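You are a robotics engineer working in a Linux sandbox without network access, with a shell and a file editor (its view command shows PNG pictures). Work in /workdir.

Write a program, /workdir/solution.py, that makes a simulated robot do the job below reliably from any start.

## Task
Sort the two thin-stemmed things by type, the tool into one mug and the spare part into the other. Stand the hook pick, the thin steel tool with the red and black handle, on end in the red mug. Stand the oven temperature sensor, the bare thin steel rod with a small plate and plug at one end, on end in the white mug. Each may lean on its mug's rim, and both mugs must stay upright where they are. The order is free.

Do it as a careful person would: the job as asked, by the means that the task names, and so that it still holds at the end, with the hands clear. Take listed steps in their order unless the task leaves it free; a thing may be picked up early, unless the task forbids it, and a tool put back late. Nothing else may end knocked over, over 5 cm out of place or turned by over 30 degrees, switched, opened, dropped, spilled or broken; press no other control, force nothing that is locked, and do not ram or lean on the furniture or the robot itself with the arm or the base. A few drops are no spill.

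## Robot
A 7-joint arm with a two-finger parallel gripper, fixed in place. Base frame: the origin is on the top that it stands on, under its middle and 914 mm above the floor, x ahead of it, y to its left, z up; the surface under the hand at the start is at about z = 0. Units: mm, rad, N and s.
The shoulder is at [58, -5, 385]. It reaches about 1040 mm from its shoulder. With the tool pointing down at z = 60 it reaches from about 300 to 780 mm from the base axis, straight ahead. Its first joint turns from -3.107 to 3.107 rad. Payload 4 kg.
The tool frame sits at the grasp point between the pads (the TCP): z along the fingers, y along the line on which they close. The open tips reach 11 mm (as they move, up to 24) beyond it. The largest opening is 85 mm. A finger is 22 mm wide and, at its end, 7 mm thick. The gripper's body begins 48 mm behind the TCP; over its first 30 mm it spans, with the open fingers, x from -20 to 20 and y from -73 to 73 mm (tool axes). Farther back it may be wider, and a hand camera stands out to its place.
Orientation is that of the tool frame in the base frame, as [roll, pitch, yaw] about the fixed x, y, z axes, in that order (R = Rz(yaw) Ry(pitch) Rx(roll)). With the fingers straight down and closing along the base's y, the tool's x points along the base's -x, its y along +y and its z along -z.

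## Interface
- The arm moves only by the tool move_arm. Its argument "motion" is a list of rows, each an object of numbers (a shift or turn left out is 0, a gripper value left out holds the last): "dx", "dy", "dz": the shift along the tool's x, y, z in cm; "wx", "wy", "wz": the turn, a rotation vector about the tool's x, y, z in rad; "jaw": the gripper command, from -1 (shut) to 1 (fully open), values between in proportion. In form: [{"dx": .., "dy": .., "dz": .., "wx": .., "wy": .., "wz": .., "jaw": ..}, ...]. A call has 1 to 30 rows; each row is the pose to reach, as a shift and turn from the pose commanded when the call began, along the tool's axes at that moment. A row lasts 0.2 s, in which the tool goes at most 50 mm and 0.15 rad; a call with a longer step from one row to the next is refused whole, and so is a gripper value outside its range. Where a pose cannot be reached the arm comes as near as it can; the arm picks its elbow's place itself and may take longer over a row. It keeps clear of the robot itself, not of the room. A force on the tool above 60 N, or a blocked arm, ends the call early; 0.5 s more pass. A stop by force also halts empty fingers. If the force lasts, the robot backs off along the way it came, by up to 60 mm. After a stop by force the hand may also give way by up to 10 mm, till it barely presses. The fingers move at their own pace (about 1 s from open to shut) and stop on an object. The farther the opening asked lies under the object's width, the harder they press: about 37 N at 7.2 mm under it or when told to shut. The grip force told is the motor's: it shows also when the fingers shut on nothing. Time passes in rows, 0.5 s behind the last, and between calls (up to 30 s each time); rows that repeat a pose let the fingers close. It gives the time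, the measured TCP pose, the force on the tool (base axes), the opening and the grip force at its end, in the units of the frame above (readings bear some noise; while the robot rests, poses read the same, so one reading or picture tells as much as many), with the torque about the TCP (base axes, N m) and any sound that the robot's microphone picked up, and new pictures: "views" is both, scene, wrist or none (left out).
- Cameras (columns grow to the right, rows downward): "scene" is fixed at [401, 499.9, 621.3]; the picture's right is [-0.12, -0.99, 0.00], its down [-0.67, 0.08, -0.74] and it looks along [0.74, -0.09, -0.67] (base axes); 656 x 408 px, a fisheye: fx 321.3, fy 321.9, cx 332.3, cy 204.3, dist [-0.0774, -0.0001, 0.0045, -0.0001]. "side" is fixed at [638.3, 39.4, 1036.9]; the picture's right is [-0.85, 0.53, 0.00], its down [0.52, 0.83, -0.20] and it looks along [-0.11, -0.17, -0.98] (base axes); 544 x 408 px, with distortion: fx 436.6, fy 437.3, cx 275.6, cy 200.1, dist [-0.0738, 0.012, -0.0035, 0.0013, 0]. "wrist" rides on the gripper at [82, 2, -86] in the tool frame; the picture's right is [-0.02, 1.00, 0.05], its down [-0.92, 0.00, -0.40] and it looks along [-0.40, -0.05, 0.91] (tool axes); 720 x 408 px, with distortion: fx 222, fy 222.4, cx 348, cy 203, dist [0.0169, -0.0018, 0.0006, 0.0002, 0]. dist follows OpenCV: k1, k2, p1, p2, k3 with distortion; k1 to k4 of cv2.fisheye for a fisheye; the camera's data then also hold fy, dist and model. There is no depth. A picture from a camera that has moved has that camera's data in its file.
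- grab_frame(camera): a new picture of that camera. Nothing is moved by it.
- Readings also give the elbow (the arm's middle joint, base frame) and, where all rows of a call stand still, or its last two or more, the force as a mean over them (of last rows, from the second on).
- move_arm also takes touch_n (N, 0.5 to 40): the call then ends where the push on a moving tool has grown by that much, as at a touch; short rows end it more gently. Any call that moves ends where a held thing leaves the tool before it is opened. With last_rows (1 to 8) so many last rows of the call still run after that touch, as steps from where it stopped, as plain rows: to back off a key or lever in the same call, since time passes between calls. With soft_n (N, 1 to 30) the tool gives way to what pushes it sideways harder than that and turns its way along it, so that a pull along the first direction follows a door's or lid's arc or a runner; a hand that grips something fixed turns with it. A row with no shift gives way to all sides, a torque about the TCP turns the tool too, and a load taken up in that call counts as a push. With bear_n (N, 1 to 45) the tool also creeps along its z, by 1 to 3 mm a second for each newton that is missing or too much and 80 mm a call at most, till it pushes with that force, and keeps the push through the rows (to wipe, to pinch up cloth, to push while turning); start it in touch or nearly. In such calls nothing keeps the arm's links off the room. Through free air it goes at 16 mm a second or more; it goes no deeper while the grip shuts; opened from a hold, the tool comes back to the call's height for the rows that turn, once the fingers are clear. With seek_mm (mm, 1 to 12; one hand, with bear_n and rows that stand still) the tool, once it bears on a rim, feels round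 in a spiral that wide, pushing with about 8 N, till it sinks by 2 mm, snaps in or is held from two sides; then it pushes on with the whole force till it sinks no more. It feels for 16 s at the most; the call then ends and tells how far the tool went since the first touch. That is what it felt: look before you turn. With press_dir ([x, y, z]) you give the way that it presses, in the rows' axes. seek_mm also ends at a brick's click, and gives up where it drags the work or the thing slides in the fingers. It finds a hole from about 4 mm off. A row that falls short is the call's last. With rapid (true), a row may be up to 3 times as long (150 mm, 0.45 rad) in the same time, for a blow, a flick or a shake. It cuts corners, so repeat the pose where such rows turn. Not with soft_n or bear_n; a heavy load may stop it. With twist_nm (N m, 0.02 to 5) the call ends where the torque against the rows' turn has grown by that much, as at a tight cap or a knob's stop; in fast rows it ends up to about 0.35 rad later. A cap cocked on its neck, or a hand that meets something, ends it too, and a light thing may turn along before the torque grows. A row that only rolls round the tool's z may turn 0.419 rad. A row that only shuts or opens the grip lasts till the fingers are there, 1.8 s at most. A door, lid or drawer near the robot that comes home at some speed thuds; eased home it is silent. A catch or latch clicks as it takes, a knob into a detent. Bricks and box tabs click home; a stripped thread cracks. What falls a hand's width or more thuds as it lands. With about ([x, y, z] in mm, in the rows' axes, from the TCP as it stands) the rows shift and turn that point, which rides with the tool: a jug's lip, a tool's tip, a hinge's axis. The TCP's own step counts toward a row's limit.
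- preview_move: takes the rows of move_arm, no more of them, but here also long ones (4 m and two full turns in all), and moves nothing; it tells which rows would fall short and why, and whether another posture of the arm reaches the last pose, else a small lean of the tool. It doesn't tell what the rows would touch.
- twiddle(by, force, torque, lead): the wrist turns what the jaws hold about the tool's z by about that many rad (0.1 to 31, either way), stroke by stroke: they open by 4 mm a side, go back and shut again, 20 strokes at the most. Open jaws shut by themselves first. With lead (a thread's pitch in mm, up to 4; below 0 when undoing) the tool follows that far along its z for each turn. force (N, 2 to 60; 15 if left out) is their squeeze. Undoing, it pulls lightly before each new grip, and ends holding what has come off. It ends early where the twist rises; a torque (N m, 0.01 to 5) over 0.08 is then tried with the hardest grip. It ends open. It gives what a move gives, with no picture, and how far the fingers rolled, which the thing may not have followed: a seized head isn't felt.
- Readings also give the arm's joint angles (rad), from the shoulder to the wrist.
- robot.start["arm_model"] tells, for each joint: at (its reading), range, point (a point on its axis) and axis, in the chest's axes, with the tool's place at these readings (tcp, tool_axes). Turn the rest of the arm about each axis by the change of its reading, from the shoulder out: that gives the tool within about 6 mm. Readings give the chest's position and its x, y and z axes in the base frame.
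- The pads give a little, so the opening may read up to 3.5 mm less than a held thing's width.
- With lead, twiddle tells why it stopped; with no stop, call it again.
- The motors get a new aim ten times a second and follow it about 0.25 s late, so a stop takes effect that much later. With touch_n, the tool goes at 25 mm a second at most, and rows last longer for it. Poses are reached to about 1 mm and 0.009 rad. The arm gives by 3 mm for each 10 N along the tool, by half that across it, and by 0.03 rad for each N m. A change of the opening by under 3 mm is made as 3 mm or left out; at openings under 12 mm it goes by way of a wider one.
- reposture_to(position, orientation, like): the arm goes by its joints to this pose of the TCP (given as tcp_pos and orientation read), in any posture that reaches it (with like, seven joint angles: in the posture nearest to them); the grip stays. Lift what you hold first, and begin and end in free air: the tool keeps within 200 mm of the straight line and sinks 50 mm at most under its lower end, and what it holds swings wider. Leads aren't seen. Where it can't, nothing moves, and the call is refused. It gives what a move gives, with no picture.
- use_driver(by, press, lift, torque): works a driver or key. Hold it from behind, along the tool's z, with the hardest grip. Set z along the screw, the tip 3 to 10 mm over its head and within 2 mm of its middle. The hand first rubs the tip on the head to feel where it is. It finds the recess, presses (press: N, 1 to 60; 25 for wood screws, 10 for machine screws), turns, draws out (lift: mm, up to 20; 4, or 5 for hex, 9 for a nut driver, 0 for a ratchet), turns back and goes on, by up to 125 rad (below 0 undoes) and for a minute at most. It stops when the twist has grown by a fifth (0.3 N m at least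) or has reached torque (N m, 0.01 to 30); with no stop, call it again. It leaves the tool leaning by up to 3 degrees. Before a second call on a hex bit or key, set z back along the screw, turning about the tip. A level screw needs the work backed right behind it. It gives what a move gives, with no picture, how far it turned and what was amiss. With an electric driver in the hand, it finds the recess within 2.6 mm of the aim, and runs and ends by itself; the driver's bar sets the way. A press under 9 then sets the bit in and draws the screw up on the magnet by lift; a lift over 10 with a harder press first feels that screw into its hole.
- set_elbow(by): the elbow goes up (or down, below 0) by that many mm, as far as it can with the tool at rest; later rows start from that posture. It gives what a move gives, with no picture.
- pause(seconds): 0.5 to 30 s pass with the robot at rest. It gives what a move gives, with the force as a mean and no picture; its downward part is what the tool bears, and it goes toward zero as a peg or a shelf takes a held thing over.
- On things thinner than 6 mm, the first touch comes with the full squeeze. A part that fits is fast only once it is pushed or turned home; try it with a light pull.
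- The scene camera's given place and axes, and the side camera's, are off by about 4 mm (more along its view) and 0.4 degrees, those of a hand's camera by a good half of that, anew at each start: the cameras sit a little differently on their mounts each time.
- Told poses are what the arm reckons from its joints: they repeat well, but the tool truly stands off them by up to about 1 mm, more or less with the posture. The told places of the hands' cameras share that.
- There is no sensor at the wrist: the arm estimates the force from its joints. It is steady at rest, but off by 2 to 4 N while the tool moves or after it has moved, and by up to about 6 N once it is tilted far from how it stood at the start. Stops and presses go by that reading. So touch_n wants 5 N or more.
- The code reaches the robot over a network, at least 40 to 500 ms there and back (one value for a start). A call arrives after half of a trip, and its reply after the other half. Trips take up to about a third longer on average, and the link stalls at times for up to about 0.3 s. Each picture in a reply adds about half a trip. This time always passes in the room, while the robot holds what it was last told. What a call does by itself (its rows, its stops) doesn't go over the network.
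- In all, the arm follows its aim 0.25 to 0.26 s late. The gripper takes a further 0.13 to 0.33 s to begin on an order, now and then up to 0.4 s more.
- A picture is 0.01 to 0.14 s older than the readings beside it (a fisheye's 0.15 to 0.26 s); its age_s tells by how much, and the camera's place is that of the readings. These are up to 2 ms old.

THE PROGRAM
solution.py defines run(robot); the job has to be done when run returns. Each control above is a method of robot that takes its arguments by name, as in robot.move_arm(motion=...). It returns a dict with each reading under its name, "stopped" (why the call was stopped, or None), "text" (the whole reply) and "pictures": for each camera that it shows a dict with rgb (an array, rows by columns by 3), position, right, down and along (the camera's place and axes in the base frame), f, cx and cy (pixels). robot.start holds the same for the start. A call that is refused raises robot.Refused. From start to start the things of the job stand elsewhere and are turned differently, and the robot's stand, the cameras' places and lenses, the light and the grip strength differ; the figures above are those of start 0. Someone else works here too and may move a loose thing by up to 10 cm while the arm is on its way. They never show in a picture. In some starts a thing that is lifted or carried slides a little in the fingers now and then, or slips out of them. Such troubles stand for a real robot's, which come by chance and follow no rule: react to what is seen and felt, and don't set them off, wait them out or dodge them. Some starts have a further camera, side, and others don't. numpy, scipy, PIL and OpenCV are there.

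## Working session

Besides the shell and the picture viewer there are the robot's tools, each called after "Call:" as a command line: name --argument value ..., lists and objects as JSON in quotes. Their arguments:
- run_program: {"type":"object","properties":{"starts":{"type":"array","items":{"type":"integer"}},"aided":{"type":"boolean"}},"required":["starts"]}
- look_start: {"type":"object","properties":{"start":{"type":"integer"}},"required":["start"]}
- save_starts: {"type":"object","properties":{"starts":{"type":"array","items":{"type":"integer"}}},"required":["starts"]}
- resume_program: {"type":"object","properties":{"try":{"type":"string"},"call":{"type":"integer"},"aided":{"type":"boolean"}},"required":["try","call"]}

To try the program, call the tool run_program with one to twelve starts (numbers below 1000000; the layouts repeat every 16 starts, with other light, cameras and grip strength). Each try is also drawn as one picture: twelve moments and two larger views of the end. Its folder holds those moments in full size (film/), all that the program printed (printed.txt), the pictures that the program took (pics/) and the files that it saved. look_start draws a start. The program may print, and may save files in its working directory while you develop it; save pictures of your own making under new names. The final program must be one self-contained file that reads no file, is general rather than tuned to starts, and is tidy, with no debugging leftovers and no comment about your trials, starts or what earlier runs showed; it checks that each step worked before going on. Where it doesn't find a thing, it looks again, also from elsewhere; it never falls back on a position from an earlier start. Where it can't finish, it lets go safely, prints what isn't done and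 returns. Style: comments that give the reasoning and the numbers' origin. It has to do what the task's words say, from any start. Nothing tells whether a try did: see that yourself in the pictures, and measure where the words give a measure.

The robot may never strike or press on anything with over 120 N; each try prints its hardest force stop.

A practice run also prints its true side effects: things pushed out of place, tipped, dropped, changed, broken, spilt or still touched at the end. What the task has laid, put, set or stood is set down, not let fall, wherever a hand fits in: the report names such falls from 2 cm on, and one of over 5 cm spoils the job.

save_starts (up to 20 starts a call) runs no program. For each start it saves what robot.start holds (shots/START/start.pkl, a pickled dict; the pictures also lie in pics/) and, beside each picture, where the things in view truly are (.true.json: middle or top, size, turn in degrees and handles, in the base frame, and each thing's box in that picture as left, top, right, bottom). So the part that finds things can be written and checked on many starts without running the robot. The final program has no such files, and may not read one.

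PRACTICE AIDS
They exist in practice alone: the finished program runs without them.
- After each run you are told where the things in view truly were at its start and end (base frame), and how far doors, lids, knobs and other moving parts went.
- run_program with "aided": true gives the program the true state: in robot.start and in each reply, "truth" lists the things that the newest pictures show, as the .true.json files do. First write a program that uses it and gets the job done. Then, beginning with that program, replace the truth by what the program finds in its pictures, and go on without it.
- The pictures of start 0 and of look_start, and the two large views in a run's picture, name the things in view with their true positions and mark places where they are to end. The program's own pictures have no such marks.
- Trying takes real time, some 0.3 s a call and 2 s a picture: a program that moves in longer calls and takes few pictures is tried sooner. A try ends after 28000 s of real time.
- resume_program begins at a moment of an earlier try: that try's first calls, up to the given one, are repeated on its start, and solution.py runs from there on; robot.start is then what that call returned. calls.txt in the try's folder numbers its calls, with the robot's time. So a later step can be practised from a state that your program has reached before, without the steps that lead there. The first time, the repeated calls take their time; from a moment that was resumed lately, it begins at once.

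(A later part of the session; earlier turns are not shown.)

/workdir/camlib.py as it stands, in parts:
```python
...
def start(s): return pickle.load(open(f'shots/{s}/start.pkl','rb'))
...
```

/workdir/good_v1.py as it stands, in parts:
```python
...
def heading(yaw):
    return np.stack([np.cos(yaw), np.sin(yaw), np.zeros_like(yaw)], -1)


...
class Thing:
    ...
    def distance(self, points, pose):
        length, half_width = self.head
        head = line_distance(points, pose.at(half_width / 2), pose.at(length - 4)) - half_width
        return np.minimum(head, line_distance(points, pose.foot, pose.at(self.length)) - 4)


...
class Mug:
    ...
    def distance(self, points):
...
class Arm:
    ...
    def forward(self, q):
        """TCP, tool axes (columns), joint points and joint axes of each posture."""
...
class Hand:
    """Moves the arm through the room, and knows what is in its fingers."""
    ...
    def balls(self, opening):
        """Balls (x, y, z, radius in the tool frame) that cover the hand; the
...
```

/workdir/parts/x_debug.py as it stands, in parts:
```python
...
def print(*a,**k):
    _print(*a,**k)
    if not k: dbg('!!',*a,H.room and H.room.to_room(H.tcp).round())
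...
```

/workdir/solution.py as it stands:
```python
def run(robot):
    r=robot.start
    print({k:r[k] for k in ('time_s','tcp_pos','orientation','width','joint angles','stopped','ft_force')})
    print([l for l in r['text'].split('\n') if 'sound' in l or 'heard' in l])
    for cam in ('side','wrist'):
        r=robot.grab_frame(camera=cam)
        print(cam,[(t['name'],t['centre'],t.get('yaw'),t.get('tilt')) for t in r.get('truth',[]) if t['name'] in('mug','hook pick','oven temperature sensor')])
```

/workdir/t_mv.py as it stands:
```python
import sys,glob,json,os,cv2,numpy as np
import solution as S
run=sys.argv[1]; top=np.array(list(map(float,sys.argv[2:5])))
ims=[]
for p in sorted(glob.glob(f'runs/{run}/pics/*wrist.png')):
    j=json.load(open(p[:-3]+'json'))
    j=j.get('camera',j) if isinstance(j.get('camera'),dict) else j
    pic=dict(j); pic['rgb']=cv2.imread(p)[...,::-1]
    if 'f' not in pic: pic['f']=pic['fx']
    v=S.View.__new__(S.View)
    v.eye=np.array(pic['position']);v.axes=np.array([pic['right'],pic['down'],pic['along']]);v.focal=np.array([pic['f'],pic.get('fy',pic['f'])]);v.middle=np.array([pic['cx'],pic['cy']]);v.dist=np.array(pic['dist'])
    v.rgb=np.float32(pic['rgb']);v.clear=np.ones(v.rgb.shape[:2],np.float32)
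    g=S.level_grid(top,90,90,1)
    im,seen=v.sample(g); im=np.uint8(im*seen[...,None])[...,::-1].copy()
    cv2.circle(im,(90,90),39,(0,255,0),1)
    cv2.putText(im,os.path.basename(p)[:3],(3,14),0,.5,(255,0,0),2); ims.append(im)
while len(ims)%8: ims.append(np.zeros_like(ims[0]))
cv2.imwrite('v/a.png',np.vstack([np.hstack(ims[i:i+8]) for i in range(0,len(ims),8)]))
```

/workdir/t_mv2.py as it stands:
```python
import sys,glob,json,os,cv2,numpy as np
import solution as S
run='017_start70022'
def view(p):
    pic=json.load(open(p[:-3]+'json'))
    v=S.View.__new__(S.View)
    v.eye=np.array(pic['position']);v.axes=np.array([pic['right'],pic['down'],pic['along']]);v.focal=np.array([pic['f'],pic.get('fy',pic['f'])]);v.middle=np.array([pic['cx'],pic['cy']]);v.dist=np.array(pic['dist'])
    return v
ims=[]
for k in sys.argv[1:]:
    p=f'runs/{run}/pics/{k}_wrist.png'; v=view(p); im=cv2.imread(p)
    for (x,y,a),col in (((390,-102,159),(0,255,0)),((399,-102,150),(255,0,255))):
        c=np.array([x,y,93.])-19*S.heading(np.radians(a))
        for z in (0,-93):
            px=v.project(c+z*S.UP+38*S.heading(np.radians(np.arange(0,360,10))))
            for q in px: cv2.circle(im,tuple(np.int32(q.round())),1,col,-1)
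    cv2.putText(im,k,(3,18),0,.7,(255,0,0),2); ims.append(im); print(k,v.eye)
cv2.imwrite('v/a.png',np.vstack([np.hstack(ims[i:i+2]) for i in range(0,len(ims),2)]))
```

View /workdir/v/a.png

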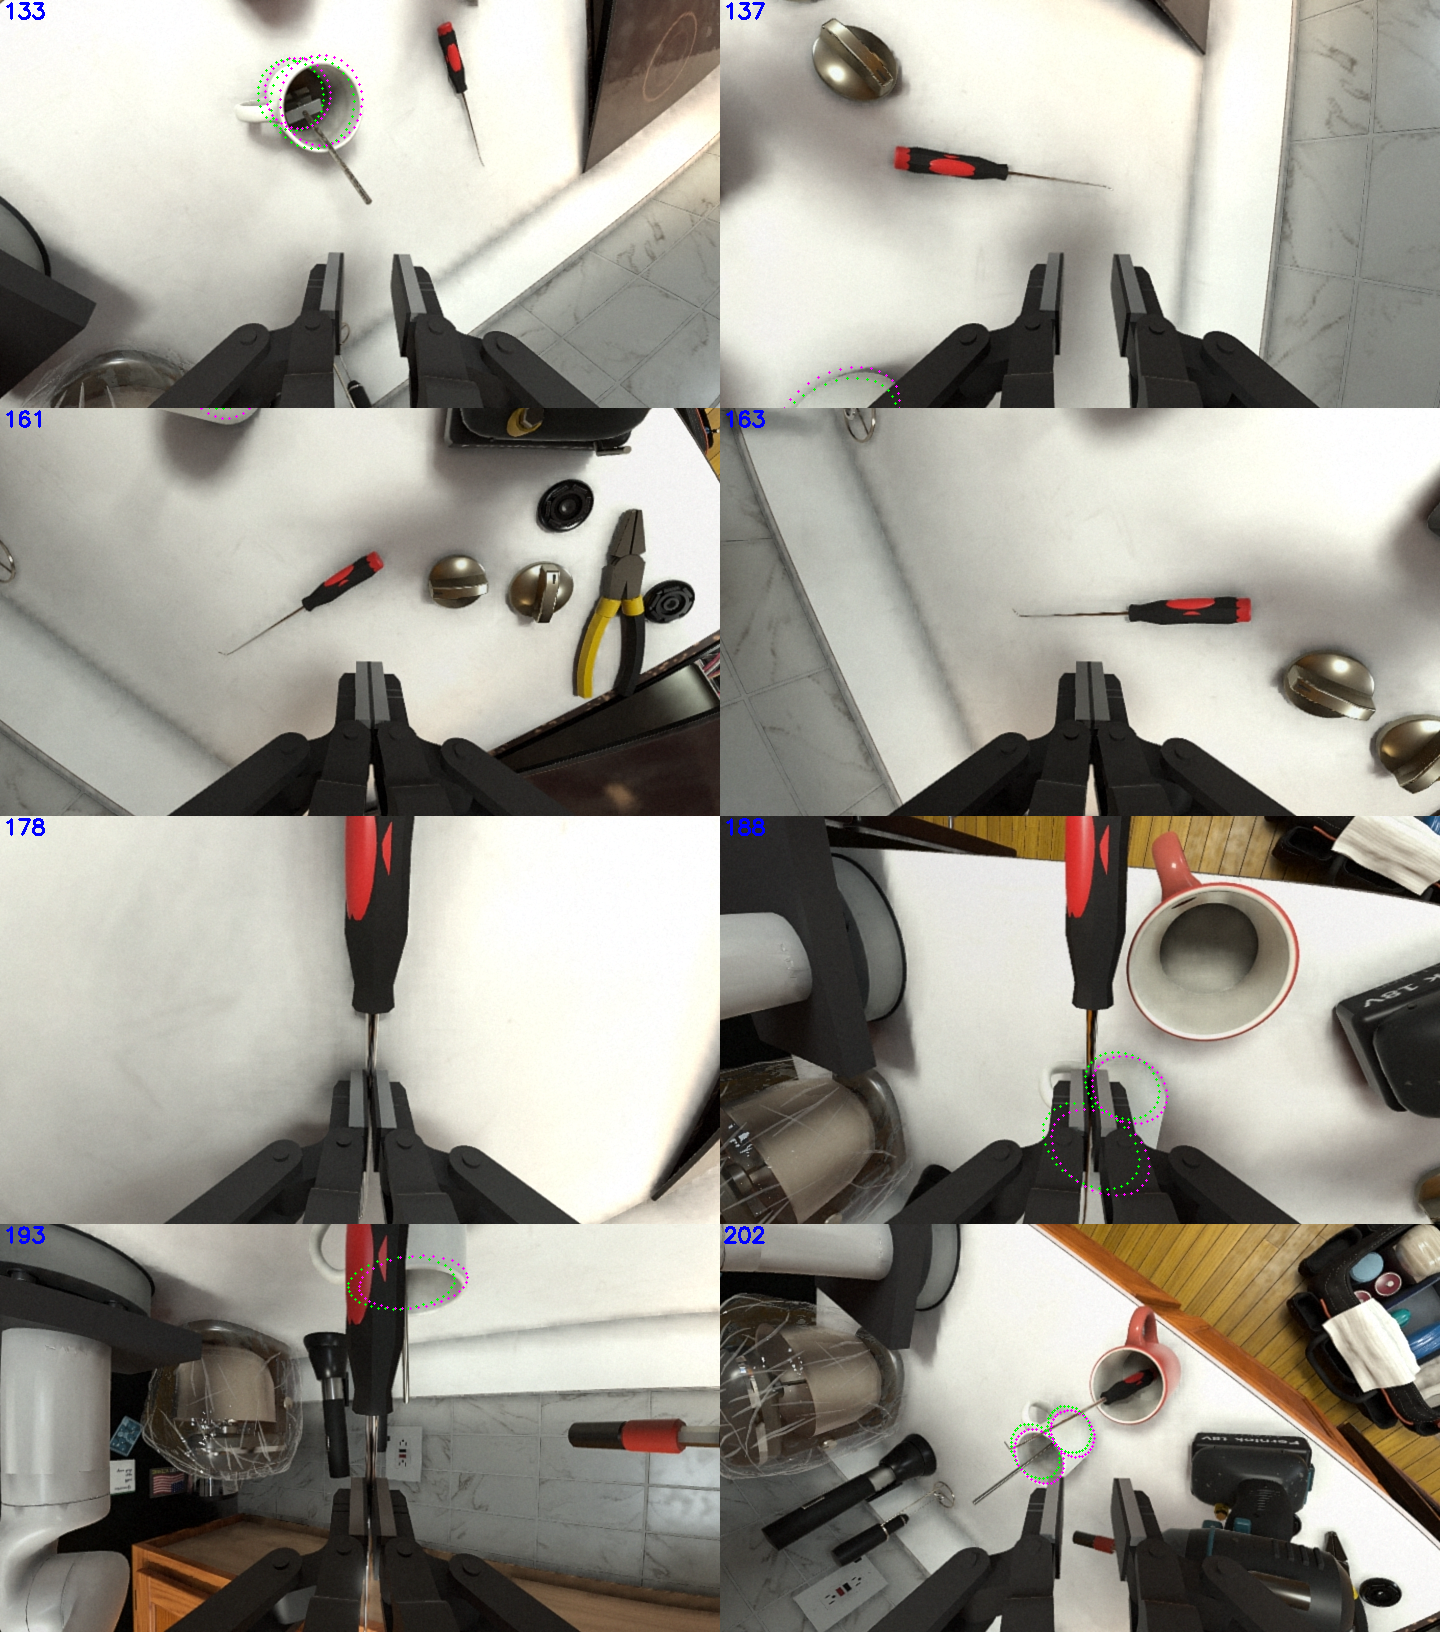

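Call:
resume_program --try "017_start70022" --call 58 --aided true

```text
start 70022: the program ran to its end; ended at 166 s after 2 calls; force stops 0; side effects: none; picture: runs/024_start70022/film.png
truly, at the start (base frame, mm): hook pick middle [607.0, -252.0, 9.0], turned -93.0 degrees; mug middle [449.0, 51.0, 46.0], turned 118.0 degrees; oven temperature sensor middle [699.0, -297.0, 4.0], turned 67.0 degrees; mug middle [390.0, -102.0, 46.0], turned 159.0 degrees; driver chuck middle [542.0, -40.0, 197.0], turned to -0.0 degrees (shut 0.0, open 360.0); driver trigger middle [593.0, -1.0, 154.0], slid to -0.0 (shut 0.0, open 7.0); impact driver middle [609.0, 11.0, 139.0], turned -143.0 degrees; battery pack middle [612.0, 13.0, 19.0], turned -143.0 degrees; range knob middle [676.0, -118.0, 13.0], turned -132.0 degrees; knob bezel middle [693.0, -21.0, 3.0], turned -134.0 degrees; range knob middle [734.0, -77.0, 13.0], turned 134.0 degrees
truly, at the end (base frame, mm): hook pick middle [607.0, -252.0, 9.0], turned -93.0 degrees; mug middle [449.0, 51.0, 46.0], turned 118.0 degrees; oven temperature sensor middle [342.0, -6.0, 4.0], turned -114.0 degrees; mug middle [399.0, -102.0, 46.0], turned 150.0 degrees; driver chuck middle [542.0, -40.0, 197.0], turned to -0.0 degrees (shut 0.0, open 360.0); driver trigger middle [593.0, -1.0, 154.0], slid to -0.0 (shut 0.0, open 7.0); battery pack middle [612.0, 13.0, 19.0], turned -143.0 degrees; impact driver middle [609.0, 11.0, 139.0], turned -143.0 degrees; range knob middle [676.0, -118.0, 13.0], turned -132.0 degrees; knob bezel middle [693.0, -21.0, 3.0], turned -134.0 degrees; baking drawer middle [42.0, -107.0, -166.0], slid to 0.0 (shut 0.0, open 400.0); range knob middle [734.0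, -77.0, 13.0], turned 134.0 degrees
truly, parts that move: driver chuck turns from 0 (shut) to 360 (open) degrees: -0 at the start, -0 to -0 on the way, -0 at the end; driver trigger slides from 0 (shut) to 7 (open) mm: -0 at the start, -0 to -0 on the way, -0 at the end; microwave start key slides from 0 (shut) to 2 (open) mm: -0 at the start, -0 to -0 on the way, -0 at the end; microwave nine key slides from 0 (shut) to 2 (open) mm: -0 at the start, -0 to -0 on the way, -0 at the end; pliers handle turns from 0 (shut) to 32 (open) degrees: -0 at the start, -0 to -0 on the way, -0 at the end; baking drawer slides from 0 (shut) to 400 (open) mm: 0 at the start, 0 to 0 on the way, 0 at the end; mixer whisk turns from 0 (shut) to 360 (open) degrees: -0 at the start, -0 to -0 on the way, -0 at the end
{'time_s': 165.3, 'tcp_pos': [344.9, -9.4, 63.9], 'orientation': [-3.138, -0.279, -1.983], 'width': 39.9, 'joint angles': [0.86, 1.051, 0.944, 2.29, -1.183, 0.599, -1.005], 'stopped': None, 'ft_force': [2.2, 0.4, 3.4]}
[]
side [('hook pick', [607.0, -252.0, 9.0], -93.0, 23), ('mug', [449.0, 51.0, 46.0], 118.0, 0), ('oven temperature sensor', [342.0, -6.0, 4.0], -114.0, 1), ('mug', [399.0, -102.0, 46.0], 150.0, 0)]
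wrist [('hook pick', [607.0, -252.0, 9.0], -93.0, 23), ('mug', [449.0, 51.0, 46.0], 118.0, 0), ('oven temperature sensor', [342.0, -6.0, 4.0], -114.0, 1), ('mug', [399.0, -102.0, 46.0], 150.0, 0)]
```

```bash
cd /workdir && sed -i 's/import solution as S/import good_v1 as S/' t_mv2.py t_mv.py && python t_mv2.py 035 059 064 067 070 075 && sed -n 28,58p runs/017_start70022/calls.txt | tr '\n' ';'
```

```text
035 [ 745.3 -175.1   86.6]
059 [249.4 -72.3 254.3]
064 [324.9 -63.2 175.2]
067 [262.9 -16.3 259.8]
070 [287.5  64.9 258.4]
075 [328.5 -58.6 165.3]
28 84.5 s move_arm;29 87.9 s reposture_to;30 90.4 s reposture_to;31 91.8 s reposture_to;32 93.5 s reposture_to;33 95.2 s reposture_to;34 97.0 s reposture_to;35 98.8 s move_arm;36 101.7 s move_arm;37 103.0 s move_arm;38 104.5 s move_arm;39 105.5 s move_arm;40 109.9 s reposture_to;41 110.8 s reposture_to;42 111.7 s reposture_to;43 112.5 s reposture_to;44 116.7 s reposture_to;45 117.5 s move_arm;46 120.4 s move_arm;47 122.2 s reposture_to;48 123.8 s reposture_to;49 124.6 s move_arm;50 127.0 s reposture_to;51 128.8 s reposture_to;52 129.8 s move_arm;53 133.0 s reposture_to;54 133.8 s move_arm;55 157.7 s move_arm;56 161.1 s reposture_to;57 164.5 s reposture_to;58 165.3 s move_arm;
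```

View /workdir/v/a.png

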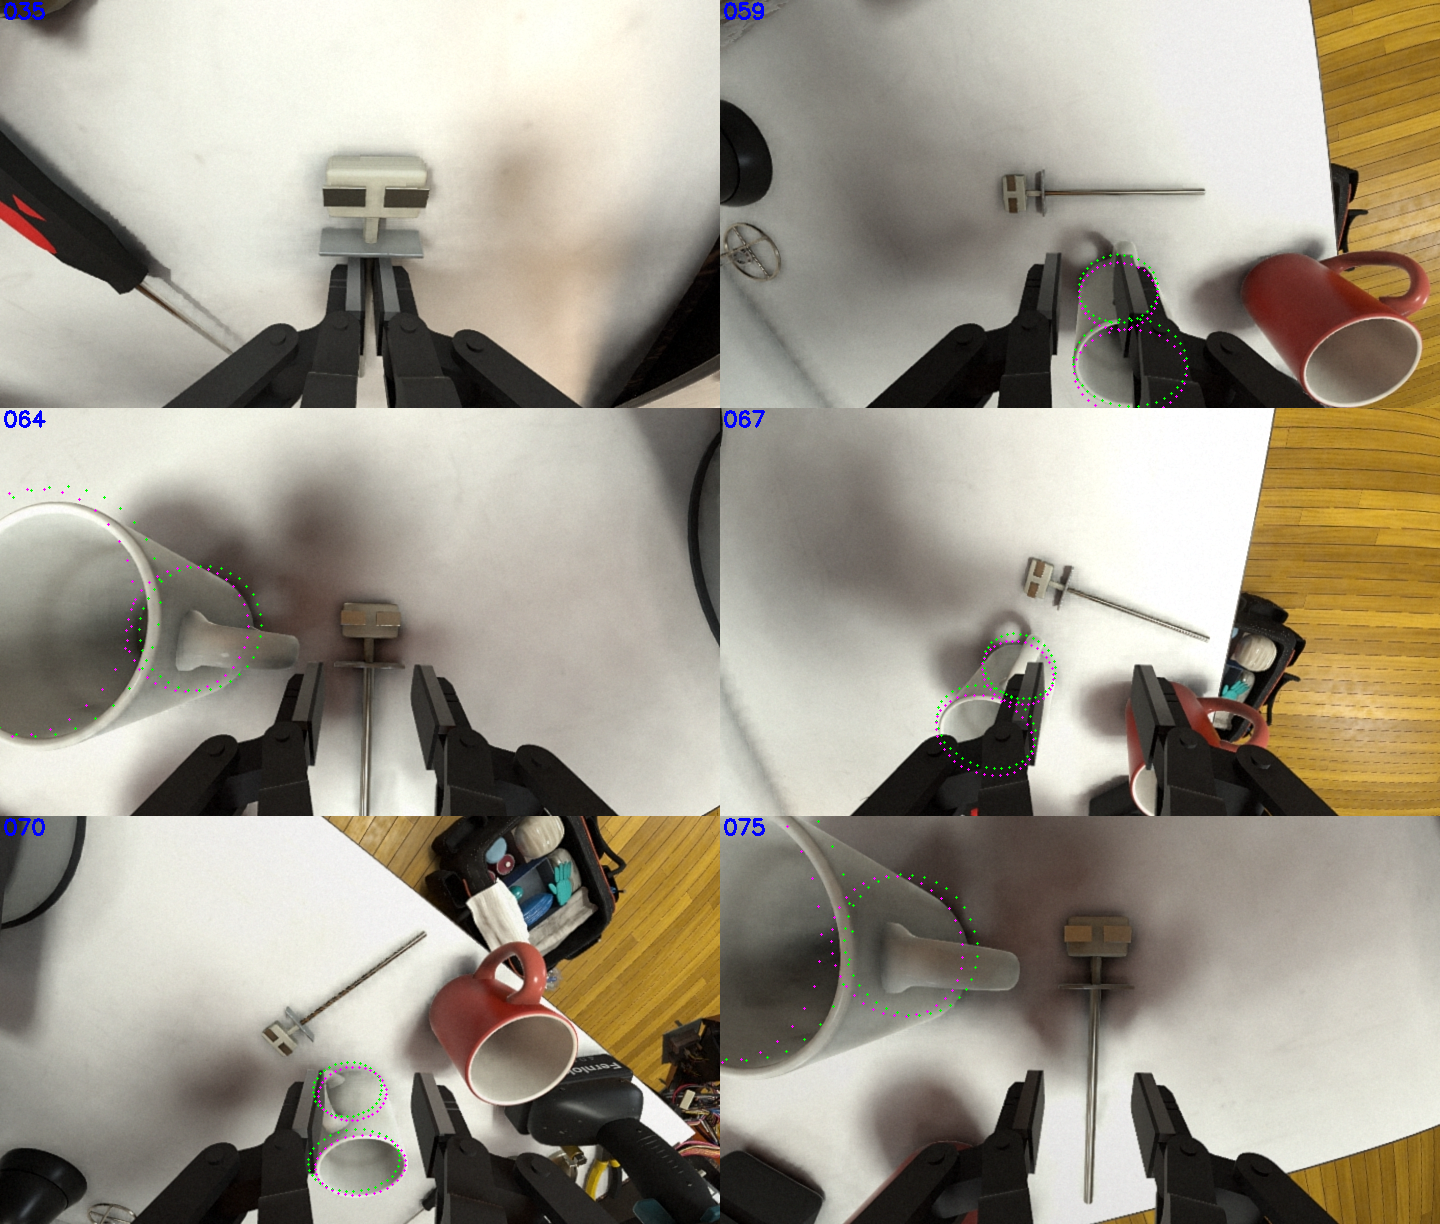

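Call:
resume_program --try "017_start70022" --call 34 --aided true

```text
start 70022: the program ran to its end; ended at 97 s after 2 calls; force stops 0; side effects: sensor is still touched; picture: runs/025_start70022/film.png
truly, at the start (base frame, mm): hook pick middle [607.0, -252.0, 9.0], turned -93.0 degrees; mug middle [449.0, 51.0, 46.0], turned 118.0 degrees; oven temperature sensor middle [699.0, -297.0, 4.0], turned 67.0 degrees; mug middle [390.0, -102.0, 46.0], turned 159.0 degrees; driver chuck middle [542.0, -40.0, 197.0], turned to -0.0 degrees (shut 0.0, open 360.0); driver trigger middle [593.0, -1.0, 154.0], slid to -0.0 (shut 0.0, open 7.0); impact driver middle [609.0, 11.0, 139.0], turned -143.0 degrees; battery pack middle [612.0, 13.0, 19.0], turned -143.0 degrees; range knob middle [676.0, -118.0, 13.0], turned -132.0 degrees; knob bezel middle [693.0, -21.0, 3.0], turned -134.0 degrees; range knob middle [734.0, -77.0, 13.0], turned 134.0 degrees
truly, at the end (base frame, mm): hook pick middle [607.0, -252.0, 9.0], turned -93.0 degrees; mug middle [449.0, 51.0, 46.0], turned 118.0 degrees; oven temperature sensor middle [306.0, -85.0, 44.0], turned -112.0 degrees; mug middle [390.0, -102.0, 46.0], turned 159.0 degrees; driver chuck middle [542.0, -40.0, 197.0], turned to -0.0 degrees (shut 0.0, open 360.0); driver trigger middle [593.0, -1.0, 154.0], slid to -0.0 (shut 0.0, open 7.0); baking drawer middle [42.0, -107.0, -166.0], slid to 0.0 (shut 0.0, open 400.0); corkscrew cradle middle [125.0, -417.0, 69.0], turned -154.0 degrees; battery pack middle [612.0, 13.0, 19.0], turned -143.0 degrees; frother stand middle [222.0, -467.0, 76.0], turned 179.0 degrees; impact driver middle [609.0, 11.0, 139.0], turned -143.0 degrees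; milk frother middle [222.0, -467.0, 167.0], turned 179.0 degrees; steel mixing bowl middle [-44.0, -290.0, 99.0], turned 176.0 degrees; mixer whisk middle [-44.0, -290.0, 116.0], turned to -0.0 degrees (shut 0.0, open 360.0); range knob middle [676.0, -118.0, 13.0], turned -132.0 degrees; mixer dust cover middle [-45.0, -309.0, 151.0], turned 176.0 degrees
truly, parts that move: driver chuck turns from 0 (shut) to 360 (open) degrees: -0 at the start, -0 to -0 on the way, -0 at the end; driver trigger slides from 0 (shut) to 7 (open) mm: -0 at the start, -0 to -0 on the way, -0 at the end; microwave start key slides from 0 (shut) to 2 (open) mm: -0 at the start, -0 to -0 on the way, -0 at the end; microwave nine key slides from 0 (shut) to 2 (open) mm: -0 at the start, -0 to -0 on the way, -0 at the end; pliers handle turns from 0 (shut) to 32 (open) degrees: -0 at the start, -0 to -0 on the way, -0 at the end; baking drawer slides from 0 (shut) to 400 (open) mm: 0 at the start, 0 to 0 on the way, 0 at the end; mixer whisk turns from 0 (shut) to 360 (open) degrees: -0 at the start, -0 to -0 on the way, -0 at the end
{'time_s': 97.0, 'tcp_pos': [292.6, -116.8, 64.2], 'orientation': [3.141, 0.244, -1.962], 'width': 5.6, 'joint angles': [0.058, 1.272, 1.246, 2.45, -1.529, 1.363, 0.363], 'stopped': None, 'ft_force': [0.7, -0.4, 0.8]}
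[]
side [('hook pick', [607.0, -252.0, 9.0], -93.0, 23), ('mug', [449.0, 51.0, 46.0], 118.0, 0), ('oven temperature sensor', [306.0, -85.0, 44.0], -112.0, 4), ('mug', [390.0, -102.0, 46.0], 159.0, 0)]
wrist [('hook pick', [607.0, -252.0, 9.0], -93.0, 23), ('mug', [449.0, 51.0, 46.0], 118.0, 0), ('oven temperature sensor', [306.0, -85.0, 44.0], -112.0, 4), ('mug', [390.0, -102.0, 46.0], 159.0, 0)]
```

Call:
resume_program --try "017_start70022" --call 39 --aided true

```text
start 70022: the program ran to its end; ended at 106 s after 2 calls; force stops 0; side effects: none; picture: runs/026_start70022/film.png
truly, at the start (base frame, mm): hook pick middle [607.0, -252.0, 9.0], turned -93.0 degrees; mug middle [449.0, 51.0, 46.0], turned 118.0 degrees; oven temperature sensor middle [699.0, -297.0, 4.0], turned 67.0 degrees; mug middle [390.0, -102.0, 46.0], turned 159.0 degrees; driver chuck middle [542.0, -40.0, 197.0], turned to -0.0 degrees (shut 0.0, open 360.0); driver trigger middle [593.0, -1.0, 154.0], slid to -0.0 (shut 0.0, open 7.0); impact driver middle [609.0, 11.0, 139.0], turned -143.0 degrees; battery pack middle [612.0, 13.0, 19.0], turned -143.0 degrees; range knob middle [676.0, -118.0, 13.0], turned -132.0 degrees; knob bezel middle [693.0, -21.0, 3.0], turned -134.0 degrees; range knob middle [734.0, -77.0, 13.0], turned 134.0 degrees
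truly, at the end (base frame, mm): hook pick middle [607.0, -252.0, 9.0], turned -93.0 degrees; mug middle [449.0, 51.0, 46.0], turned 118.0 degrees; oven temperature sensor middle [306.0, -86.0, 4.0], turned -112.0 degrees; mug middle [390.0, -102.0, 46.0], turned 159.0 degrees; driver chuck middle [542.0, -40.0, 197.0], turned to -0.0 degrees (shut 0.0, open 360.0); driver trigger middle [593.0, -1.0, 154.0], slid to -0.0 (shut 0.0, open 7.0); baking drawer middle [42.0, -107.0, -166.0], slid to 0.0 (shut 0.0, open 400.0); corkscrew cradle middle [125.0, -417.0, 69.0], turned -154.0 degrees; battery pack middle [612.0, 13.0, 19.0], turned -143.0 degrees; frother stand middle [222.0, -467.0, 76.0], turned 179.0 degrees; impact driver middle [609.0, 11.0, 139.0], turned -143.0 degrees; milk frother middle [222.0, -467.0, 167.0], turned 179.0 degrees; steel mixing bowl middle [-44.0, -290.0, 99.0], turned 176.0 degrees; mixer whisk middle [-44.0, -290.0, 116.0], turned to -0.0 degrees (shut 0.0, open 360.0); range knob middle [676.0, -118.0, 13.0], turned -132.0 degrees; mixer dust cover middle [-45.0, -309.0, 151.0], turned 176.0 degrees
truly, parts that move: driver chuck turns from 0 (shut) to 360 (open) degrees: -0 at the start, -0 to -0 on the way, -0 at the end; driver trigger slides from 0 (shut) to 7 (open) mm: -0 at the start, -0 to -0 on the way, -0 at the end; baking drawer slides from 0 (shut) to 400 (open) mm: 0 at the start, 0 to 0 on the way, 0 at the end; mixer whisk turns from 0 (shut) to 360 (open) degrees: -0 at the start, -0 to -0 on the way, -0 at the end
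{'time_s': 105.5, 'tcp_pos': [290.9, -117.0, 64.4], 'orientation': [3.141, 0.244, -1.962], 'width': 24.1, 'joint angles': [0.049, 1.258, 1.232, 2.454, -1.529, 1.342, 0.37], 'stopped': None, 'ft_force': [2.3, -1.5, 0.3]}
[]
side [('hook pick', [607.0, -252.0, 9.0], -93.0, 23), ('mug', [449.0, 51.0, 46.0], 118.0, 0), ('oven temperature sensor', [306.0, -86.0, 4.0], -112.0, 1), ('mug', [390.0, -102.0, 46.0], 159.0, 0)]
wrist [('hook pick', [607.0, -252.0, 9.0], -93.0, 23), ('mug', [449.0, 51.0, 46.0], 118.0, 0), ('oven temperature sensor', [306.0, -86.0, 4.0], -112.0, 1), ('mug', [390.0, -102.0, 46.0], 159.0, 0)]
```

Call:
resume_program --try "017_start70022" --call 49 --aided true

```text
start 70022: the program ran to its end; ended at 125 s after 2 calls; force stops 0; side effects: none; picture: runs/027_start70022/film.png
truly, at the start (base frame, mm): hook pick middle [607.0, -252.0, 9.0], turned -93.0 degrees; mug middle [449.0, 51.0, 46.0], turned 118.0 degrees; oven temperature sensor middle [699.0, -297.0, 4.0], turned 67.0 degrees; mug middle [390.0, -102.0, 46.0], turned 159.0 degrees; driver chuck middle [542.0, -40.0, 197.0], turned to -0.0 degrees (shut 0.0, open 360.0); driver trigger middle [593.0, -1.0, 154.0], slid to -0.0 (shut 0.0, open 7.0); impact driver middle [609.0, 11.0, 139.0], turned -143.0 degrees; battery pack middle [612.0, 13.0, 19.0], turned -143.0 degrees; range knob middle [676.0, -118.0, 13.0], turned -132.0 degrees; knob bezel middle [693.0, -21.0, 3.0], turned -134.0 degrees; range knob middle [734.0, -77.0, 13.0], turned 134.0 degrees
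truly, at the end (base frame, mm): hook pick middle [607.0, -252.0, 9.0], turned -93.0 degrees; mug middle [449.0, 51.0, 46.0], turned 118.0 degrees; oven temperature sensor middle [342.0, -6.0, 4.0], turned -114.0 degrees; mug middle [399.0, -102.0, 46.0], turned 150.0 degrees; driver chuck middle [542.0, -40.0, 197.0], turned to -0.0 degrees (shut 0.0, open 360.0); driver trigger middle [593.0, -1.0, 154.0], slid to -0.0 (shut 0.0, open 7.0); battery pack middle [612.0, 13.0, 19.0], turned -143.0 degrees; impact driver middle [609.0, 11.0, 139.0], turned -143.0 degrees; range knob middle [676.0, -118.0, 13.0], turned -132.0 degrees; knob bezel middle [693.0, -21.0, 3.0], turned -134.0 degrees; baking drawer middle [42.0, -107.0, -166.0], slid to 0.0 (shut 0.0, open 400.0); range knob middle [734.0, -77.0, 13.0], turned 134.0 degrees; corkscrew cradle middle [125.0, -417.0, 69.0], turned -154.0 degrees; frother stand middle [222.0, -467.0, 76.0], turned 179.0 degrees
truly, parts that move: driver chuck turns from 0 (shut) to 360 (open) degrees: -0 at the start, -0 to -0 on the way, -0 at the end; driver trigger slides from 0 (shut) to 7 (open) mm: -0 at the start, -0 to -0 on the way, -0 at the end; baking drawer slides from 0 (shut) to 400 (open) mm: 0 at the start, 0 to 0 on the way, 0 at the end; mixer whisk turns from 0 (shut) to 360 (open) degrees: -0 at the start, -0 to -0 on the way, -0 at the end
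{'time_s': 124.6, 'tcp_pos': [329.2, -40.0, 63.7], 'orientation': [3.141, -0.545, -1.97], 'width': 39.9, 'joint angles': [0.948, 1.162, 0.925, 2.203, -0.799, 0.588, -1.463], 'stopped': None, 'ft_force': [1.9, -0.2, 1.1]}
[]
side [('hook pick', [607.0, -252.0, 9.0], -93.0, 23), ('mug', [449.0, 51.0, 46.0], 118.0, 0), ('oven temperature sensor', [342.0, -6.0, 4.0], -114.0, 1), ('mug', [399.0, -102.0, 46.0], 150.0, 0)]
wrist [('hook pick', [607.0, -252.0, 9.0], -93.0, 23), ('mug', [449.0, 51.0, 46.0], 118.0, 0), ('oven temperature sensor', [342.0, -6.0, 4.0], -114.0, 1), ('mug', [399.0, -102.0, 46.0], 150.0, 0)]
```

Call:
resume_program --try "017_start70022" --call 56 --aided true

```text
start 70022: the program ran to its end; ended at 161 s after 2 calls; force stops 0; side effects: none; picture: runs/028_start70022/film.png
truly, at the start (base frame, mm): hook pick middle [607.0, -252.0, 9.0], turned -93.0 degrees; mug middle [449.0, 51.0, 46.0], turned 118.0 degrees; oven temperature sensor middle [699.0, -297.0, 4.0], turned 67.0 degrees; mug middle [390.0, -102.0, 46.0], turned 159.0 degrees; driver chuck middle [542.0, -40.0, 197.0], turned to -0.0 degrees (shut 0.0, open 360.0); driver trigger middle [593.0, -1.0, 154.0], slid to -0.0 (shut 0.0, open 7.0); impact driver middle [609.0, 11.0, 139.0], turned -143.0 degrees; battery pack middle [612.0, 13.0, 19.0], turned -143.0 degrees; range knob middle [676.0, -118.0, 13.0], turned -132.0 degrees; knob bezel middle [693.0, -21.0, 3.0], turned -134.0 degrees; range knob middle [734.0, -77.0, 13.0], turned 134.0 degrees
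truly, at the end (base frame, mm): hook pick middle [607.0, -252.0, 9.0], turned -93.0 degrees; mug middle [449.0, 51.0, 46.0], turned 118.0 degrees; oven temperature sensor middle [342.0, -6.0, 4.0], turned -114.0 degrees; mug middle [399.0, -102.0, 46.0], turned 150.0 degrees; driver chuck middle [542.0, -40.0, 197.0], turned to -0.0 degrees (shut 0.0, open 360.0); driver trigger middle [593.0, -1.0, 154.0], slid to -0.0 (shut 0.0, open 7.0); impact driver middle [609.0, 11.0, 139.0], turned -143.0 degrees; battery pack middle [612.0, 13.0, 19.0], turned -143.0 degrees; range knob middle [676.0, -118.0, 13.0], turned -132.0 degrees; knob bezel middle [693.0, -21.0, 3.0], turned -134.0 degrees; range knob middle [734.0, -77.0, 13.0], turned 134.0 degrees; baking drawer middle [42.0, -107.0, -166.0], slid to 0.0 (shut 0.0, open 400.0)
truly, parts that move: driver chuck turns from 0 (shut) to 360 (open) degrees: -0 at the start, -0 to -0 on the way, -0 at the end; driver trigger slides from 0 (shut) to 7 (open) mm: -0 at the start, -0 to -0 on the way, -0 at the end; baking drawer slides from 0 (shut) to 400 (open) mm: 0 at the start, 0 to 0 on the way, 0 at the end
{'time_s': 161.1, 'tcp_pos': [345.7, -7.7, 126.1], 'orientation': [-3.013, -0.032, -3.084], 'width': 39.9, 'joint angles': [0.881, 0.874, 1.159, 2.381, -1.168, 0.714, -1.925], 'stopped': None, 'ft_force': [0.0, -0.8, 3.1]}
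[]
side [('hook pick', [607.0, -252.0, 9.0], -93.0, 23), ('mug', [449.0, 51.0, 46.0], 118.0, 0), ('oven temperature sensor', [342.0, -6.0, 4.0], -114.0, 1), ('mug', [399.0, -102.0, 46.0], 150.0, 0)]
wrist [('hook pick', [607.0, -252.0, 9.0], -93.0, 23), ('mug', [449.0, 51.0, 46.0], 118.0, 0), ('oven temperature sensor', [342.0, -6.0, 4.0], -114.0, 1), ('mug', [399.0, -102.0, 46.0], 150.0, 0)]
```

```bash
cd /workdir && cat > solution.py <<'E'
def run(robot):
    r=robot.start
    print({k:r[k] for k in ('time_s','tcp_pos','orientation','width','joint angles','stopped')})
E
```

```text
(no output)
```

Call:
resume_program --try "017_start70022" --call 46

```text
start 70022: the program ran to its end; ended at 120 s after 0 calls; force stops 0; side effects: none; picture: runs/029_start70022/film.png
truly, at the start (base frame, mm): hook pick middle [607.0, -252.0, 9.0], turned -93.0 degrees; mug middle [449.0, 51.0, 46.0], turned 118.0 degrees; oven temperature sensor middle [699.0, -297.0, 4.0], turned 67.0 degrees; mug middle [390.0, -102.0, 46.0], turned 159.0 degrees; driver chuck middle [542.0, -40.0, 197.0], turned to -0.0 degrees (shut 0.0, open 360.0); driver trigger middle [593.0, -1.0, 154.0], slid to -0.0 (shut 0.0, open 7.0); impact driver middle [609.0, 11.0, 139.0], turned -143.0 degrees; battery pack middle [612.0, 13.0, 19.0], turned -143.0 degrees; range knob middle [676.0, -118.0, 13.0], turned -132.0 degrees; knob bezel middle [693.0, -21.0, 3.0], turned -134.0 degrees; range knob middle [734.0, -77.0, 13.0], turned 134.0 degrees
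truly, at the end (base frame, mm): hook pick middle [607.0, -252.0, 9.0], turned -93.0 degrees; mug middle [449.0, 51.0, 46.0], turned 118.0 degrees; oven temperature sensor middle [306.0, -86.0, 4.0], turned -112.0 degrees; mug middle [390.0, -102.0, 46.0], turned 159.0 degrees; driver chuck middle [542.0, -40.0, 197.0], turned to -0.0 degrees (shut 0.0, open 360.0); driver trigger middle [593.0, -1.0, 154.0], slid to -0.0 (shut 0.0, open 7.0); impact driver middle [609.0, 11.0, 139.0], turned -143.0 degrees; battery pack middle [612.0, 13.0, 19.0], turned -143.0 degrees; electric corkscrew middle [133.0, -433.0, 163.0], turned -154.0 degrees; milk frother middle [222.0, -467.0, 167.0], turned 179.0 degrees; frother stand middle [222.0, -467.0, 76.0], turned 179.0 degrees; corkscrew cradle middle [125.0, -417.0, 69.0], turned -154.0 degrees; range knob middle [676.0, -118.0, 13.0], turned -132.0 degrees; mixer whisk middle [-44.0, -290.0, 116.0], turned to -0.0 degrees (shut 0.0, open 360.0); frother whisk middle [222.0, -466.0, 17.0], turned to 0.0 degrees (shut 0.0, open 360.0); steel mixing bowl middle [-44.0, -290.0, 99.0], turned 176.0 degrees
truly, parts that move: driver chuck turns from 0 (shut) to 360 (open) degrees: -0 at the start, -0 to -0 on the way, -0 at the end; driver trigger slides from 0 (shut) to 7 (open) mm: -0 at the start, -0 to -0 on the way, -0 at the end; baking drawer slides from 0 (shut) to 400 (open) mm: 0 at the start, 0 to 0 on the way, 0 at the end; mixer whisk turns from 0 (shut) to 360 (open) degrees: -0 at the start, -0 to -0 on the way, -0 at the end; frother whisk turns from 0 (shut) to 360 (open) degrees: 0 at the start, 0 to 0 on the way, 0 at the end
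{'time_s': 120.4, 'tcp_pos': [308.3, -97.8, 160.4], 'orientation': [-3.093, -0.148, 2.714], 'width': 39.9, 'joint angles': [0.562, 1.075, 1.534, 2.304, -1.044, 1.229, -1.953], 'stopped': None}
```

Call:
resume_program --try "017_start70022" --call 47

```text
start 70022: the program ran to its end; ended at 122 s after 0 calls; force stops 0; side effects: none; picture: runs/030_start70022/film.png
truly, at the start (base frame, mm): hook pick middle [607.0, -252.0, 9.0], turned -93.0 degrees; mug middle [449.0, 51.0, 46.0], turned 118.0 degrees; oven temperature sensor middle [699.0, -297.0, 4.0], turned 67.0 degrees; mug middle [390.0, -102.0, 46.0], turned 159.0 degrees; driver chuck middle [542.0, -40.0, 197.0], turned to -0.0 degrees (shut 0.0, open 360.0); driver trigger middle [593.0, -1.0, 154.0], slid to -0.0 (shut 0.0, open 7.0); impact driver middle [609.0, 11.0, 139.0], turned -143.0 degrees; battery pack middle [612.0, 13.0, 19.0], turned -143.0 degrees; range knob middle [676.0, -118.0, 13.0], turned -132.0 degrees; knob bezel middle [693.0, -21.0, 3.0], turned -134.0 degrees; range knob middle [734.0, -77.0, 13.0], turned 134.0 degrees
truly, at the end (base frame, mm): hook pick middle [607.0, -252.0, 9.0], turned -93.0 degrees; mug middle [449.0, 51.0, 46.0], turned 118.0 degrees; oven temperature sensor middle [306.0, -86.0, 4.0], turned -112.0 degrees; mug middle [390.0, -102.0, 46.0], turned 159.0 degrees; driver chuck middle [542.0, -40.0, 197.0], turned to -0.0 degrees (shut 0.0, open 360.0); driver trigger middle [593.0, -1.0, 154.0], slid to -0.0 (shut 0.0, open 7.0); impact driver middle [609.0, 11.0, 139.0], turned -143.0 degrees; battery pack middle [612.0, 13.0, 19.0], turned -143.0 degrees; baking drawer middle [42.0, -107.0, -166.0], slid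 to 0.0 (shut 0.0, open 400.0); corkscrew cradle middle [125.0, -417.0, 69.0], turned -154.0 degrees; frother stand middle [222.0, -467.0, 76.0], turned 179.0 degrees; electric corkscrew middle [133.0, -433.0, 163.0], turned -154.0 degrees; range knob middle [676.0, -118.0, 13.0], turned -132.0 degrees; milk frother middle [222.0, -467.0, 167.0], turned 179.0 degrees; mixer whisk middle [-44.0, -290.0, 116.0], turned to -0.0 degrees (shut 0.0, open 360.0); steel mixing bowl middle [-44.0, -290.0, 99.0], turned 176.0 degrees
truly, parts that move: driver chuck turns from 0 (shut) to 360 (open) degrees: -0 at the start, -0 to -0 on the way, -0 at the end; driver trigger slides from 0 (shut) to 7 (open) mm: -0 at the start, -0 to -0 on the way, -0 at the end; mixer whisk turns from 0 (shut) to 360 (open) degrees: -0 at the start, -0 to -0 on the way, -0 at the end; frother whisk turns from 0 (shut) to 360 (open) degrees: 0 at the start, 0 to 0 on the way, 0 at the end; baking drawer slides from 0 (shut) to 400 (open) mm: 0 at the start, 0 to 0 on the way, 0 at the end
{'time_s': 122.2, 'tcp_pos': [299.5, -81.6, 113.8], 'orientation': [-3.009, -0.389, -2.831], 'width': 39.9, 'joint angles': [0.75, 1.105, 1.215, 2.255, -0.913, 0.892, -1.717], 'stopped': None}
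```

```bash
cd /workdir && cp good_v1.py solution.py && cat dev.py && ls shots | head -5 && cat > t_cl.py <<'E'
import pickle,json,cv2,glob,numpy as np
from solution import *
np.set_printoptions(precision=1,suppress=True,linewidth=200)
st=pickle.load(open('shots/6/start.pkl','rb'))
hand=Hand(SimpleNamespace(start=st))
a=np.array([0.75, 1.105, 1.215, 2.255, -0.913, 0.892, -1.717]);b=np.array([0.948, 1.162, 0.925, 2.203, -0.799, 0.588, -1.463])
q=np.linspace(a,b,11)
tcp,tool,j,ax=hand.arm.forward(q)
print(tcp[[0,-1]], hand.eye)
tcp+= np.array([329.2,-40,63.7])-tcp[-1]
J=json.load(open('runs/017_start70022/pics/064_wrist.json'))
hand.eye=(np.array(J['position'])-tcp[-1])@tool[-1]; hand.eye_axes=np.array([J['right'],J['down'],J['along']])@tool[-1];print(hand.eye)
mug=Mug(np.array([390,-102,93.])-19*heading(np.radians(159)),np.radians(159))
B=hand.balls(40)
pts=tcp[:,None]+B[:,:3]@tool.transpose(0,2,1)
g=mug.distance(pts)-B[:,3]
for r in g: print(r.min().round(1),B[r.argmin()])
E
python t_cl.py
```

```text
import pickle,glob,os,sys,cv2,numpy as np,time
def load_parts(names):
    g=sys._getframe(1).f_globals
    for n in names:
        exec(compile(open(f'parts/{n}.py').read(),f'parts/{n}.py','exec'),g)
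def log(run):
    L=pickle.load(open(f'runs/{run}/log.pkl','rb'))
    f=sorted(glob.glob(f'runs/{run}/pics/*wrist.png'),key=lambda p:int(os.path.basename(p).split('_')[0]))[1:]
    out=[]
    for (tag,name,r,hold,*rest),p in zip(L,f):
        r['pictures']['wrist']['rgb']=cv2.imread(p)[...,::-1].copy();r['file']=p
        out.append((tag,name,r,hold,*rest))
    return out
def show(ims,cols=2,name='v/a.png',scale=1.0):
    ims=[np.asarray(i) for i in ims]
    ims=[(np.clip(i,0,1.25)*200).astype(np.uint8) if i.dtype!=np.uint8 else i for i in ims]
    ims=[np.dstack([i]*3) if i.ndim==2 else i for i in ims]
    h=max(i.shape[0] for i in ims)+2;w=max(i.shape[1] for i in ims)+2
    ims=[cv2.copyMakeBorder(i,0,h-i.shape[0],0,w-i.shape[1],0) for i in ims]
    while len(ims)%cols: ims.append(ims[0]*0)
    im=np.vstack([np.hstack(ims[i:i+cols]) for i in range(0,len(ims),cols)])
    if scale!=1: im=cv2.resize(im,None,fx=scale,fy=scale,interpolation=cv2.INTER_AREA if scale<1 else cv2.INTER_NEAREST)
    cv2.imwrite(name,im[...,::-1])
class FakeRobot:
    class Refused(Exception): pass
    def __init__(s,n): s.start=pickle.load(open(f'shots/{n}/start.pkl','rb'))
def truth_upto(L,k):
    T={}
    for e in L[:k+1]:
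        for t in e[2].get('truth',[]):
            if 'size' not in t: continue
            key=t['name']
            if key in('mug','range knob','knob bezel'):
                old=[k for k in T if k[0]==key];d=[np.linalg.norm(np.subtract(T[k]['centre'],t['centre'])) for k in old]
                key=(key,len(old)) if len(old)<2 and min(d,default=99)>30 else old[int(np.argmin(d))]
            T[key]=t
    return T
RUNS=['006_start0','006_start6','006_start12']+[f'007_start{n}' for n in [1,2,3,4,5,7,8,9,10,11,13,14]]
def z0_of(L): return [t for e in L for t in e[2]['truth'] if t['name']=='mug'][0]['foot_top_z'][0]
def draw(v,pts,im=None,col=(0,255,0),r=2):
    if im is None: im=(np.clip(v.rgb,0,1.25)*200).astype(np.uint8).copy()
    for p in v.project(np.asarray(pts,float)).reshape(-1,2): cv2.circle(im,(int(round(p[0])),int(round(p[1]))),r,col,-1)
    return im
def surveys(L):
    out=[];cur=[]
    for k,e in enumerate(L):
        if e[0]=='survey': cur.append(e[2])
        elif cur: out.append(cur);cur=[]
    return out
ALL=['a_head','b_view','c_things','d_find','e_arm','f_motion','g_plan','h_job']
def restore(run,k,L=None):
    """a Hand with the room as it was at look k of that run"""
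    g=sys._getframe(1).f_globals;L=L or log(run);tag,name,r,hold,s=L[k]
    n=int(run.split('start')[1]);hand=g['Hand'](FakeRobot(n if os.path.exists(f'shots/{n}') else n%16))
    hand.reading=r;hand.tcp,hand.tool=g['tool_pose'](r);room=hand.room=g['Room'](s['yaw'],0);room.origin=s['origin'];room.end=s['end']
    TH={t.name:t for t in(g['PICK'],g['SENSOR'])}
    if s['filled']: b,sh=s['filled'];room.fill((np.unpackbits(b)[:np.prod(sh)].reshape(sh)>0)[:len(room.cells())])
    room.mugs={c:g['Mug'](*m) for c,m in s['mugs'].items()};room.things={TH[n]:g['Pose'](*p) for n,p in s['things'].items()}
    if hold: hand.load=TH[name],g['Pose'](*hold)
    return hand
def plan_picture(room,lines=(),sc=.7):
    u,v=np.meshgrid(np.arange(100,1000,1/sc),np.arange(40,-630,-1/sc));im=np.full(u.shape+(3,),255,np.uint8)
    for h,c in[(8,(200,200,200)),(40,(150,150,220)),(120,(100,200,100)),(200,(230,180,80))]:
        p=room.to_base(np.dstack([u,v,u*0+h]));im[np.minimum(room.loose(p),room.fittings(p))<0]=c
    px=lambda p:tuple(np.int32((room.to_room(p)[:2]-(100,40))*(sc,-sc)).tolist())
    for a,b,c in lines: cv2.line(im,px(a),px(b),c);cv2.circle(im,px(a),2,c,-1)
    return im
0
1
10
11
12
[[299.8 -81.7 113.9]
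 [329.  -40.2  64. ]] [ 80.5   0.8 -79.7]
[ 77.5  -5.2 -83.4]
28.4 [ -6.  -24.   17.1   6. ]
22.5 [ -6.  -24.   17.1   6. ]
16.4 [ -6.  -24.   17.1   6. ]
10.3 [ -6.  -24.   17.1   6. ]
3.2 [ -6.  -24.    6.1   6. ]
-3.4 [ -6.  -24.    6.1   6. ]
-5.3 [ -6.  -24.    6.1   6. ]
-5.2 [ -6.  -24.   17.1   6. ]
-5.6 [  6.  -24.   17.1   6. ]
-2.6 [  6.  -24.   17.1   6. ]
4.5 [  6.  -24.   17.1   6. ]
```

```bash
cd /workdir && export OMP_NUM_THREADS=1 OPENBLAS_NUM_THREADS=1 && cat > raw.py <<'E'
"""Views from a clean run's pictures (no log): the tool pose follows from the camera's."""
import pickle,json,cv2,glob,os,numpy as np
from scipy.spatial.transform import Rotation
def readings(run,ks,width=85):
    n=int(run.split('start')[1]);st=pickle.load(open(f'shots/{n}/start.pkl','rb'));p0=st['pictures']['wrist']
    T=Rotation.from_euler('xyz',st['orientation']).as_matrix();eye=(np.array(p0['position'])-st['tcp_pos'])@T;ax=np.array([p0[k] for k in('right','down','along')])@T
    f=sorted(glob.glob(f'runs/{run}/pics/*wrist.png'),key=lambda p:int(os.path.basename(p).split('_')[0]))[1:]
    out=[]
    for k in ks:
        pic=json.load(open(f[k][:-3]+'json'));pic['rgb']=cv2.imread(f[k])[...,::-1].copy()
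        tool=Rotation.from_matrix(np.array([pic[k] for k in('right','down','along')]).T@ax)
        out.append(dict(pictures={'wrist':pic},tcp_pos=np.array(pic['position'])-tool.apply(eye),orientation=tool.as_euler('xyz'),width=width))
    return st,out
E
ls shots | tr '\n' ' '
```

```text
0 1 10 11 12 13 14 15 16 17 18 19 2 20 21 22 23 24 25 26 27 28 29 3 30 31 32 33 34 35 36 37 38 39 4 40 41 42 43 44 45 46 47 48 49 5 50 5000 5001 5002 5003 5004 5005 5006 5007 5008 5009 5010 5011 5012 5013 5014 5015 5016 5017 5018 5019 5020 5021 5022 5023 5024 5025 5026 5027 5028 5029 5030 5031 5032 5033 5034 5035 5036 5037 5038 5039 51 52 53 54 55 56 6 62 7 71 72 8 9 
```

Call:
save_starts --starts '[70022,70016,70017,70018,70019,70020,70021,70023,100,101,102,103]'

```text
shots/70022: start.pkl, pics/000_scene.true.json, pics/000_wrist.true.json, pics/000_side.true.json
shots/70016: start.pkl, pics/000_scene.true.json, pics/000_wrist.true.json, pics/000_side.true.json
shots/70017: start.pkl, pics/000_scene.true.json, pics/000_wrist.true.json, pics/000_side.true.json
shots/70018: start.pkl, pics/000_scene.true.json, pics/000_wrist.true.json, pics/000_side.true.json
shots/70019: start.pkl, pics/000_scene.true.json, pics/000_wrist.true.json, pics/000_side.true.json
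shots/70020: start.pkl, pics/000_scene.true.json, pics/000_wrist.true.json, pics/000_side.true.json
shots/70021: start.pkl, pics/000_scene.true.json, pics/000_wrist.true.json, pics/000_side.true.json
shots/70023: start.pkl, pics/000_scene.true.json, pics/000_wrist.true.json, pics/000_side.true.json
shots/100: start.pkl, pics/000_scene.true.json, pics/000_wrist.true.json, pics/000_side.true.json
shots/101: start.pkl, pics/000_scene.true.json, pics/000_wrist.true.json, pics/000_side.true.json
shots/102: start.pkl, pics/000_scene.true.json, pics/000_wrist.true.json, pics/000_side.true.json
shots/103: start.pkl, pics/000_scene.true.json, pics/000_wrist.true.json, pics/000_side.true.json
```

Call:
save_starts --starts '[104,105,106,107,108,109,110,111,112,113,114,115]'

```text
shots/104: start.pkl, pics/000_scene.true.json, pics/000_wrist.true.json, pics/000_side.true.json
shots/105: start.pkl, pics/000_scene.true.json, pics/000_wrist.true.json, pics/000_side.true.json
shots/106: start.pkl, pics/000_scene.true.json, pics/000_wrist.true.json, pics/000_side.true.json
shots/107: start.pkl, pics/000_scene.true.json, pics/000_wrist.true.json, pics/000_side.true.json
shots/108: start.pkl, pics/000_scene.true.json, pics/000_wrist.true.json, pics/000_side.true.json
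shots/109: start.pkl, pics/000_scene.true.json, pics/000_wrist.true.json, pics/000_side.true.json
shots/110: start.pkl, pics/000_scene.true.json, pics/000_wrist.true.json, pics/000_side.true.json
shots/111: start.pkl, pics/000_scene.true.json, pics/000_wrist.true.json, pics/000_side.true.json
shots/112: start.pkl, pics/000_scene.true.json, pics/000_wrist.true.json, pics/000_side.true.json
shots/113: start.pkl, pics/000_scene.true.json, pics/000_wrist.true.json, pics/000_side.true.json
shots/114: start.pkl, pics/000_scene.true.json, pics/000_wrist.true.json, pics/000_side.true.json
shots/115: start.pkl, pics/000_scene.true.json, pics/000_wrist.true.json, pics/000_side.true.json
```

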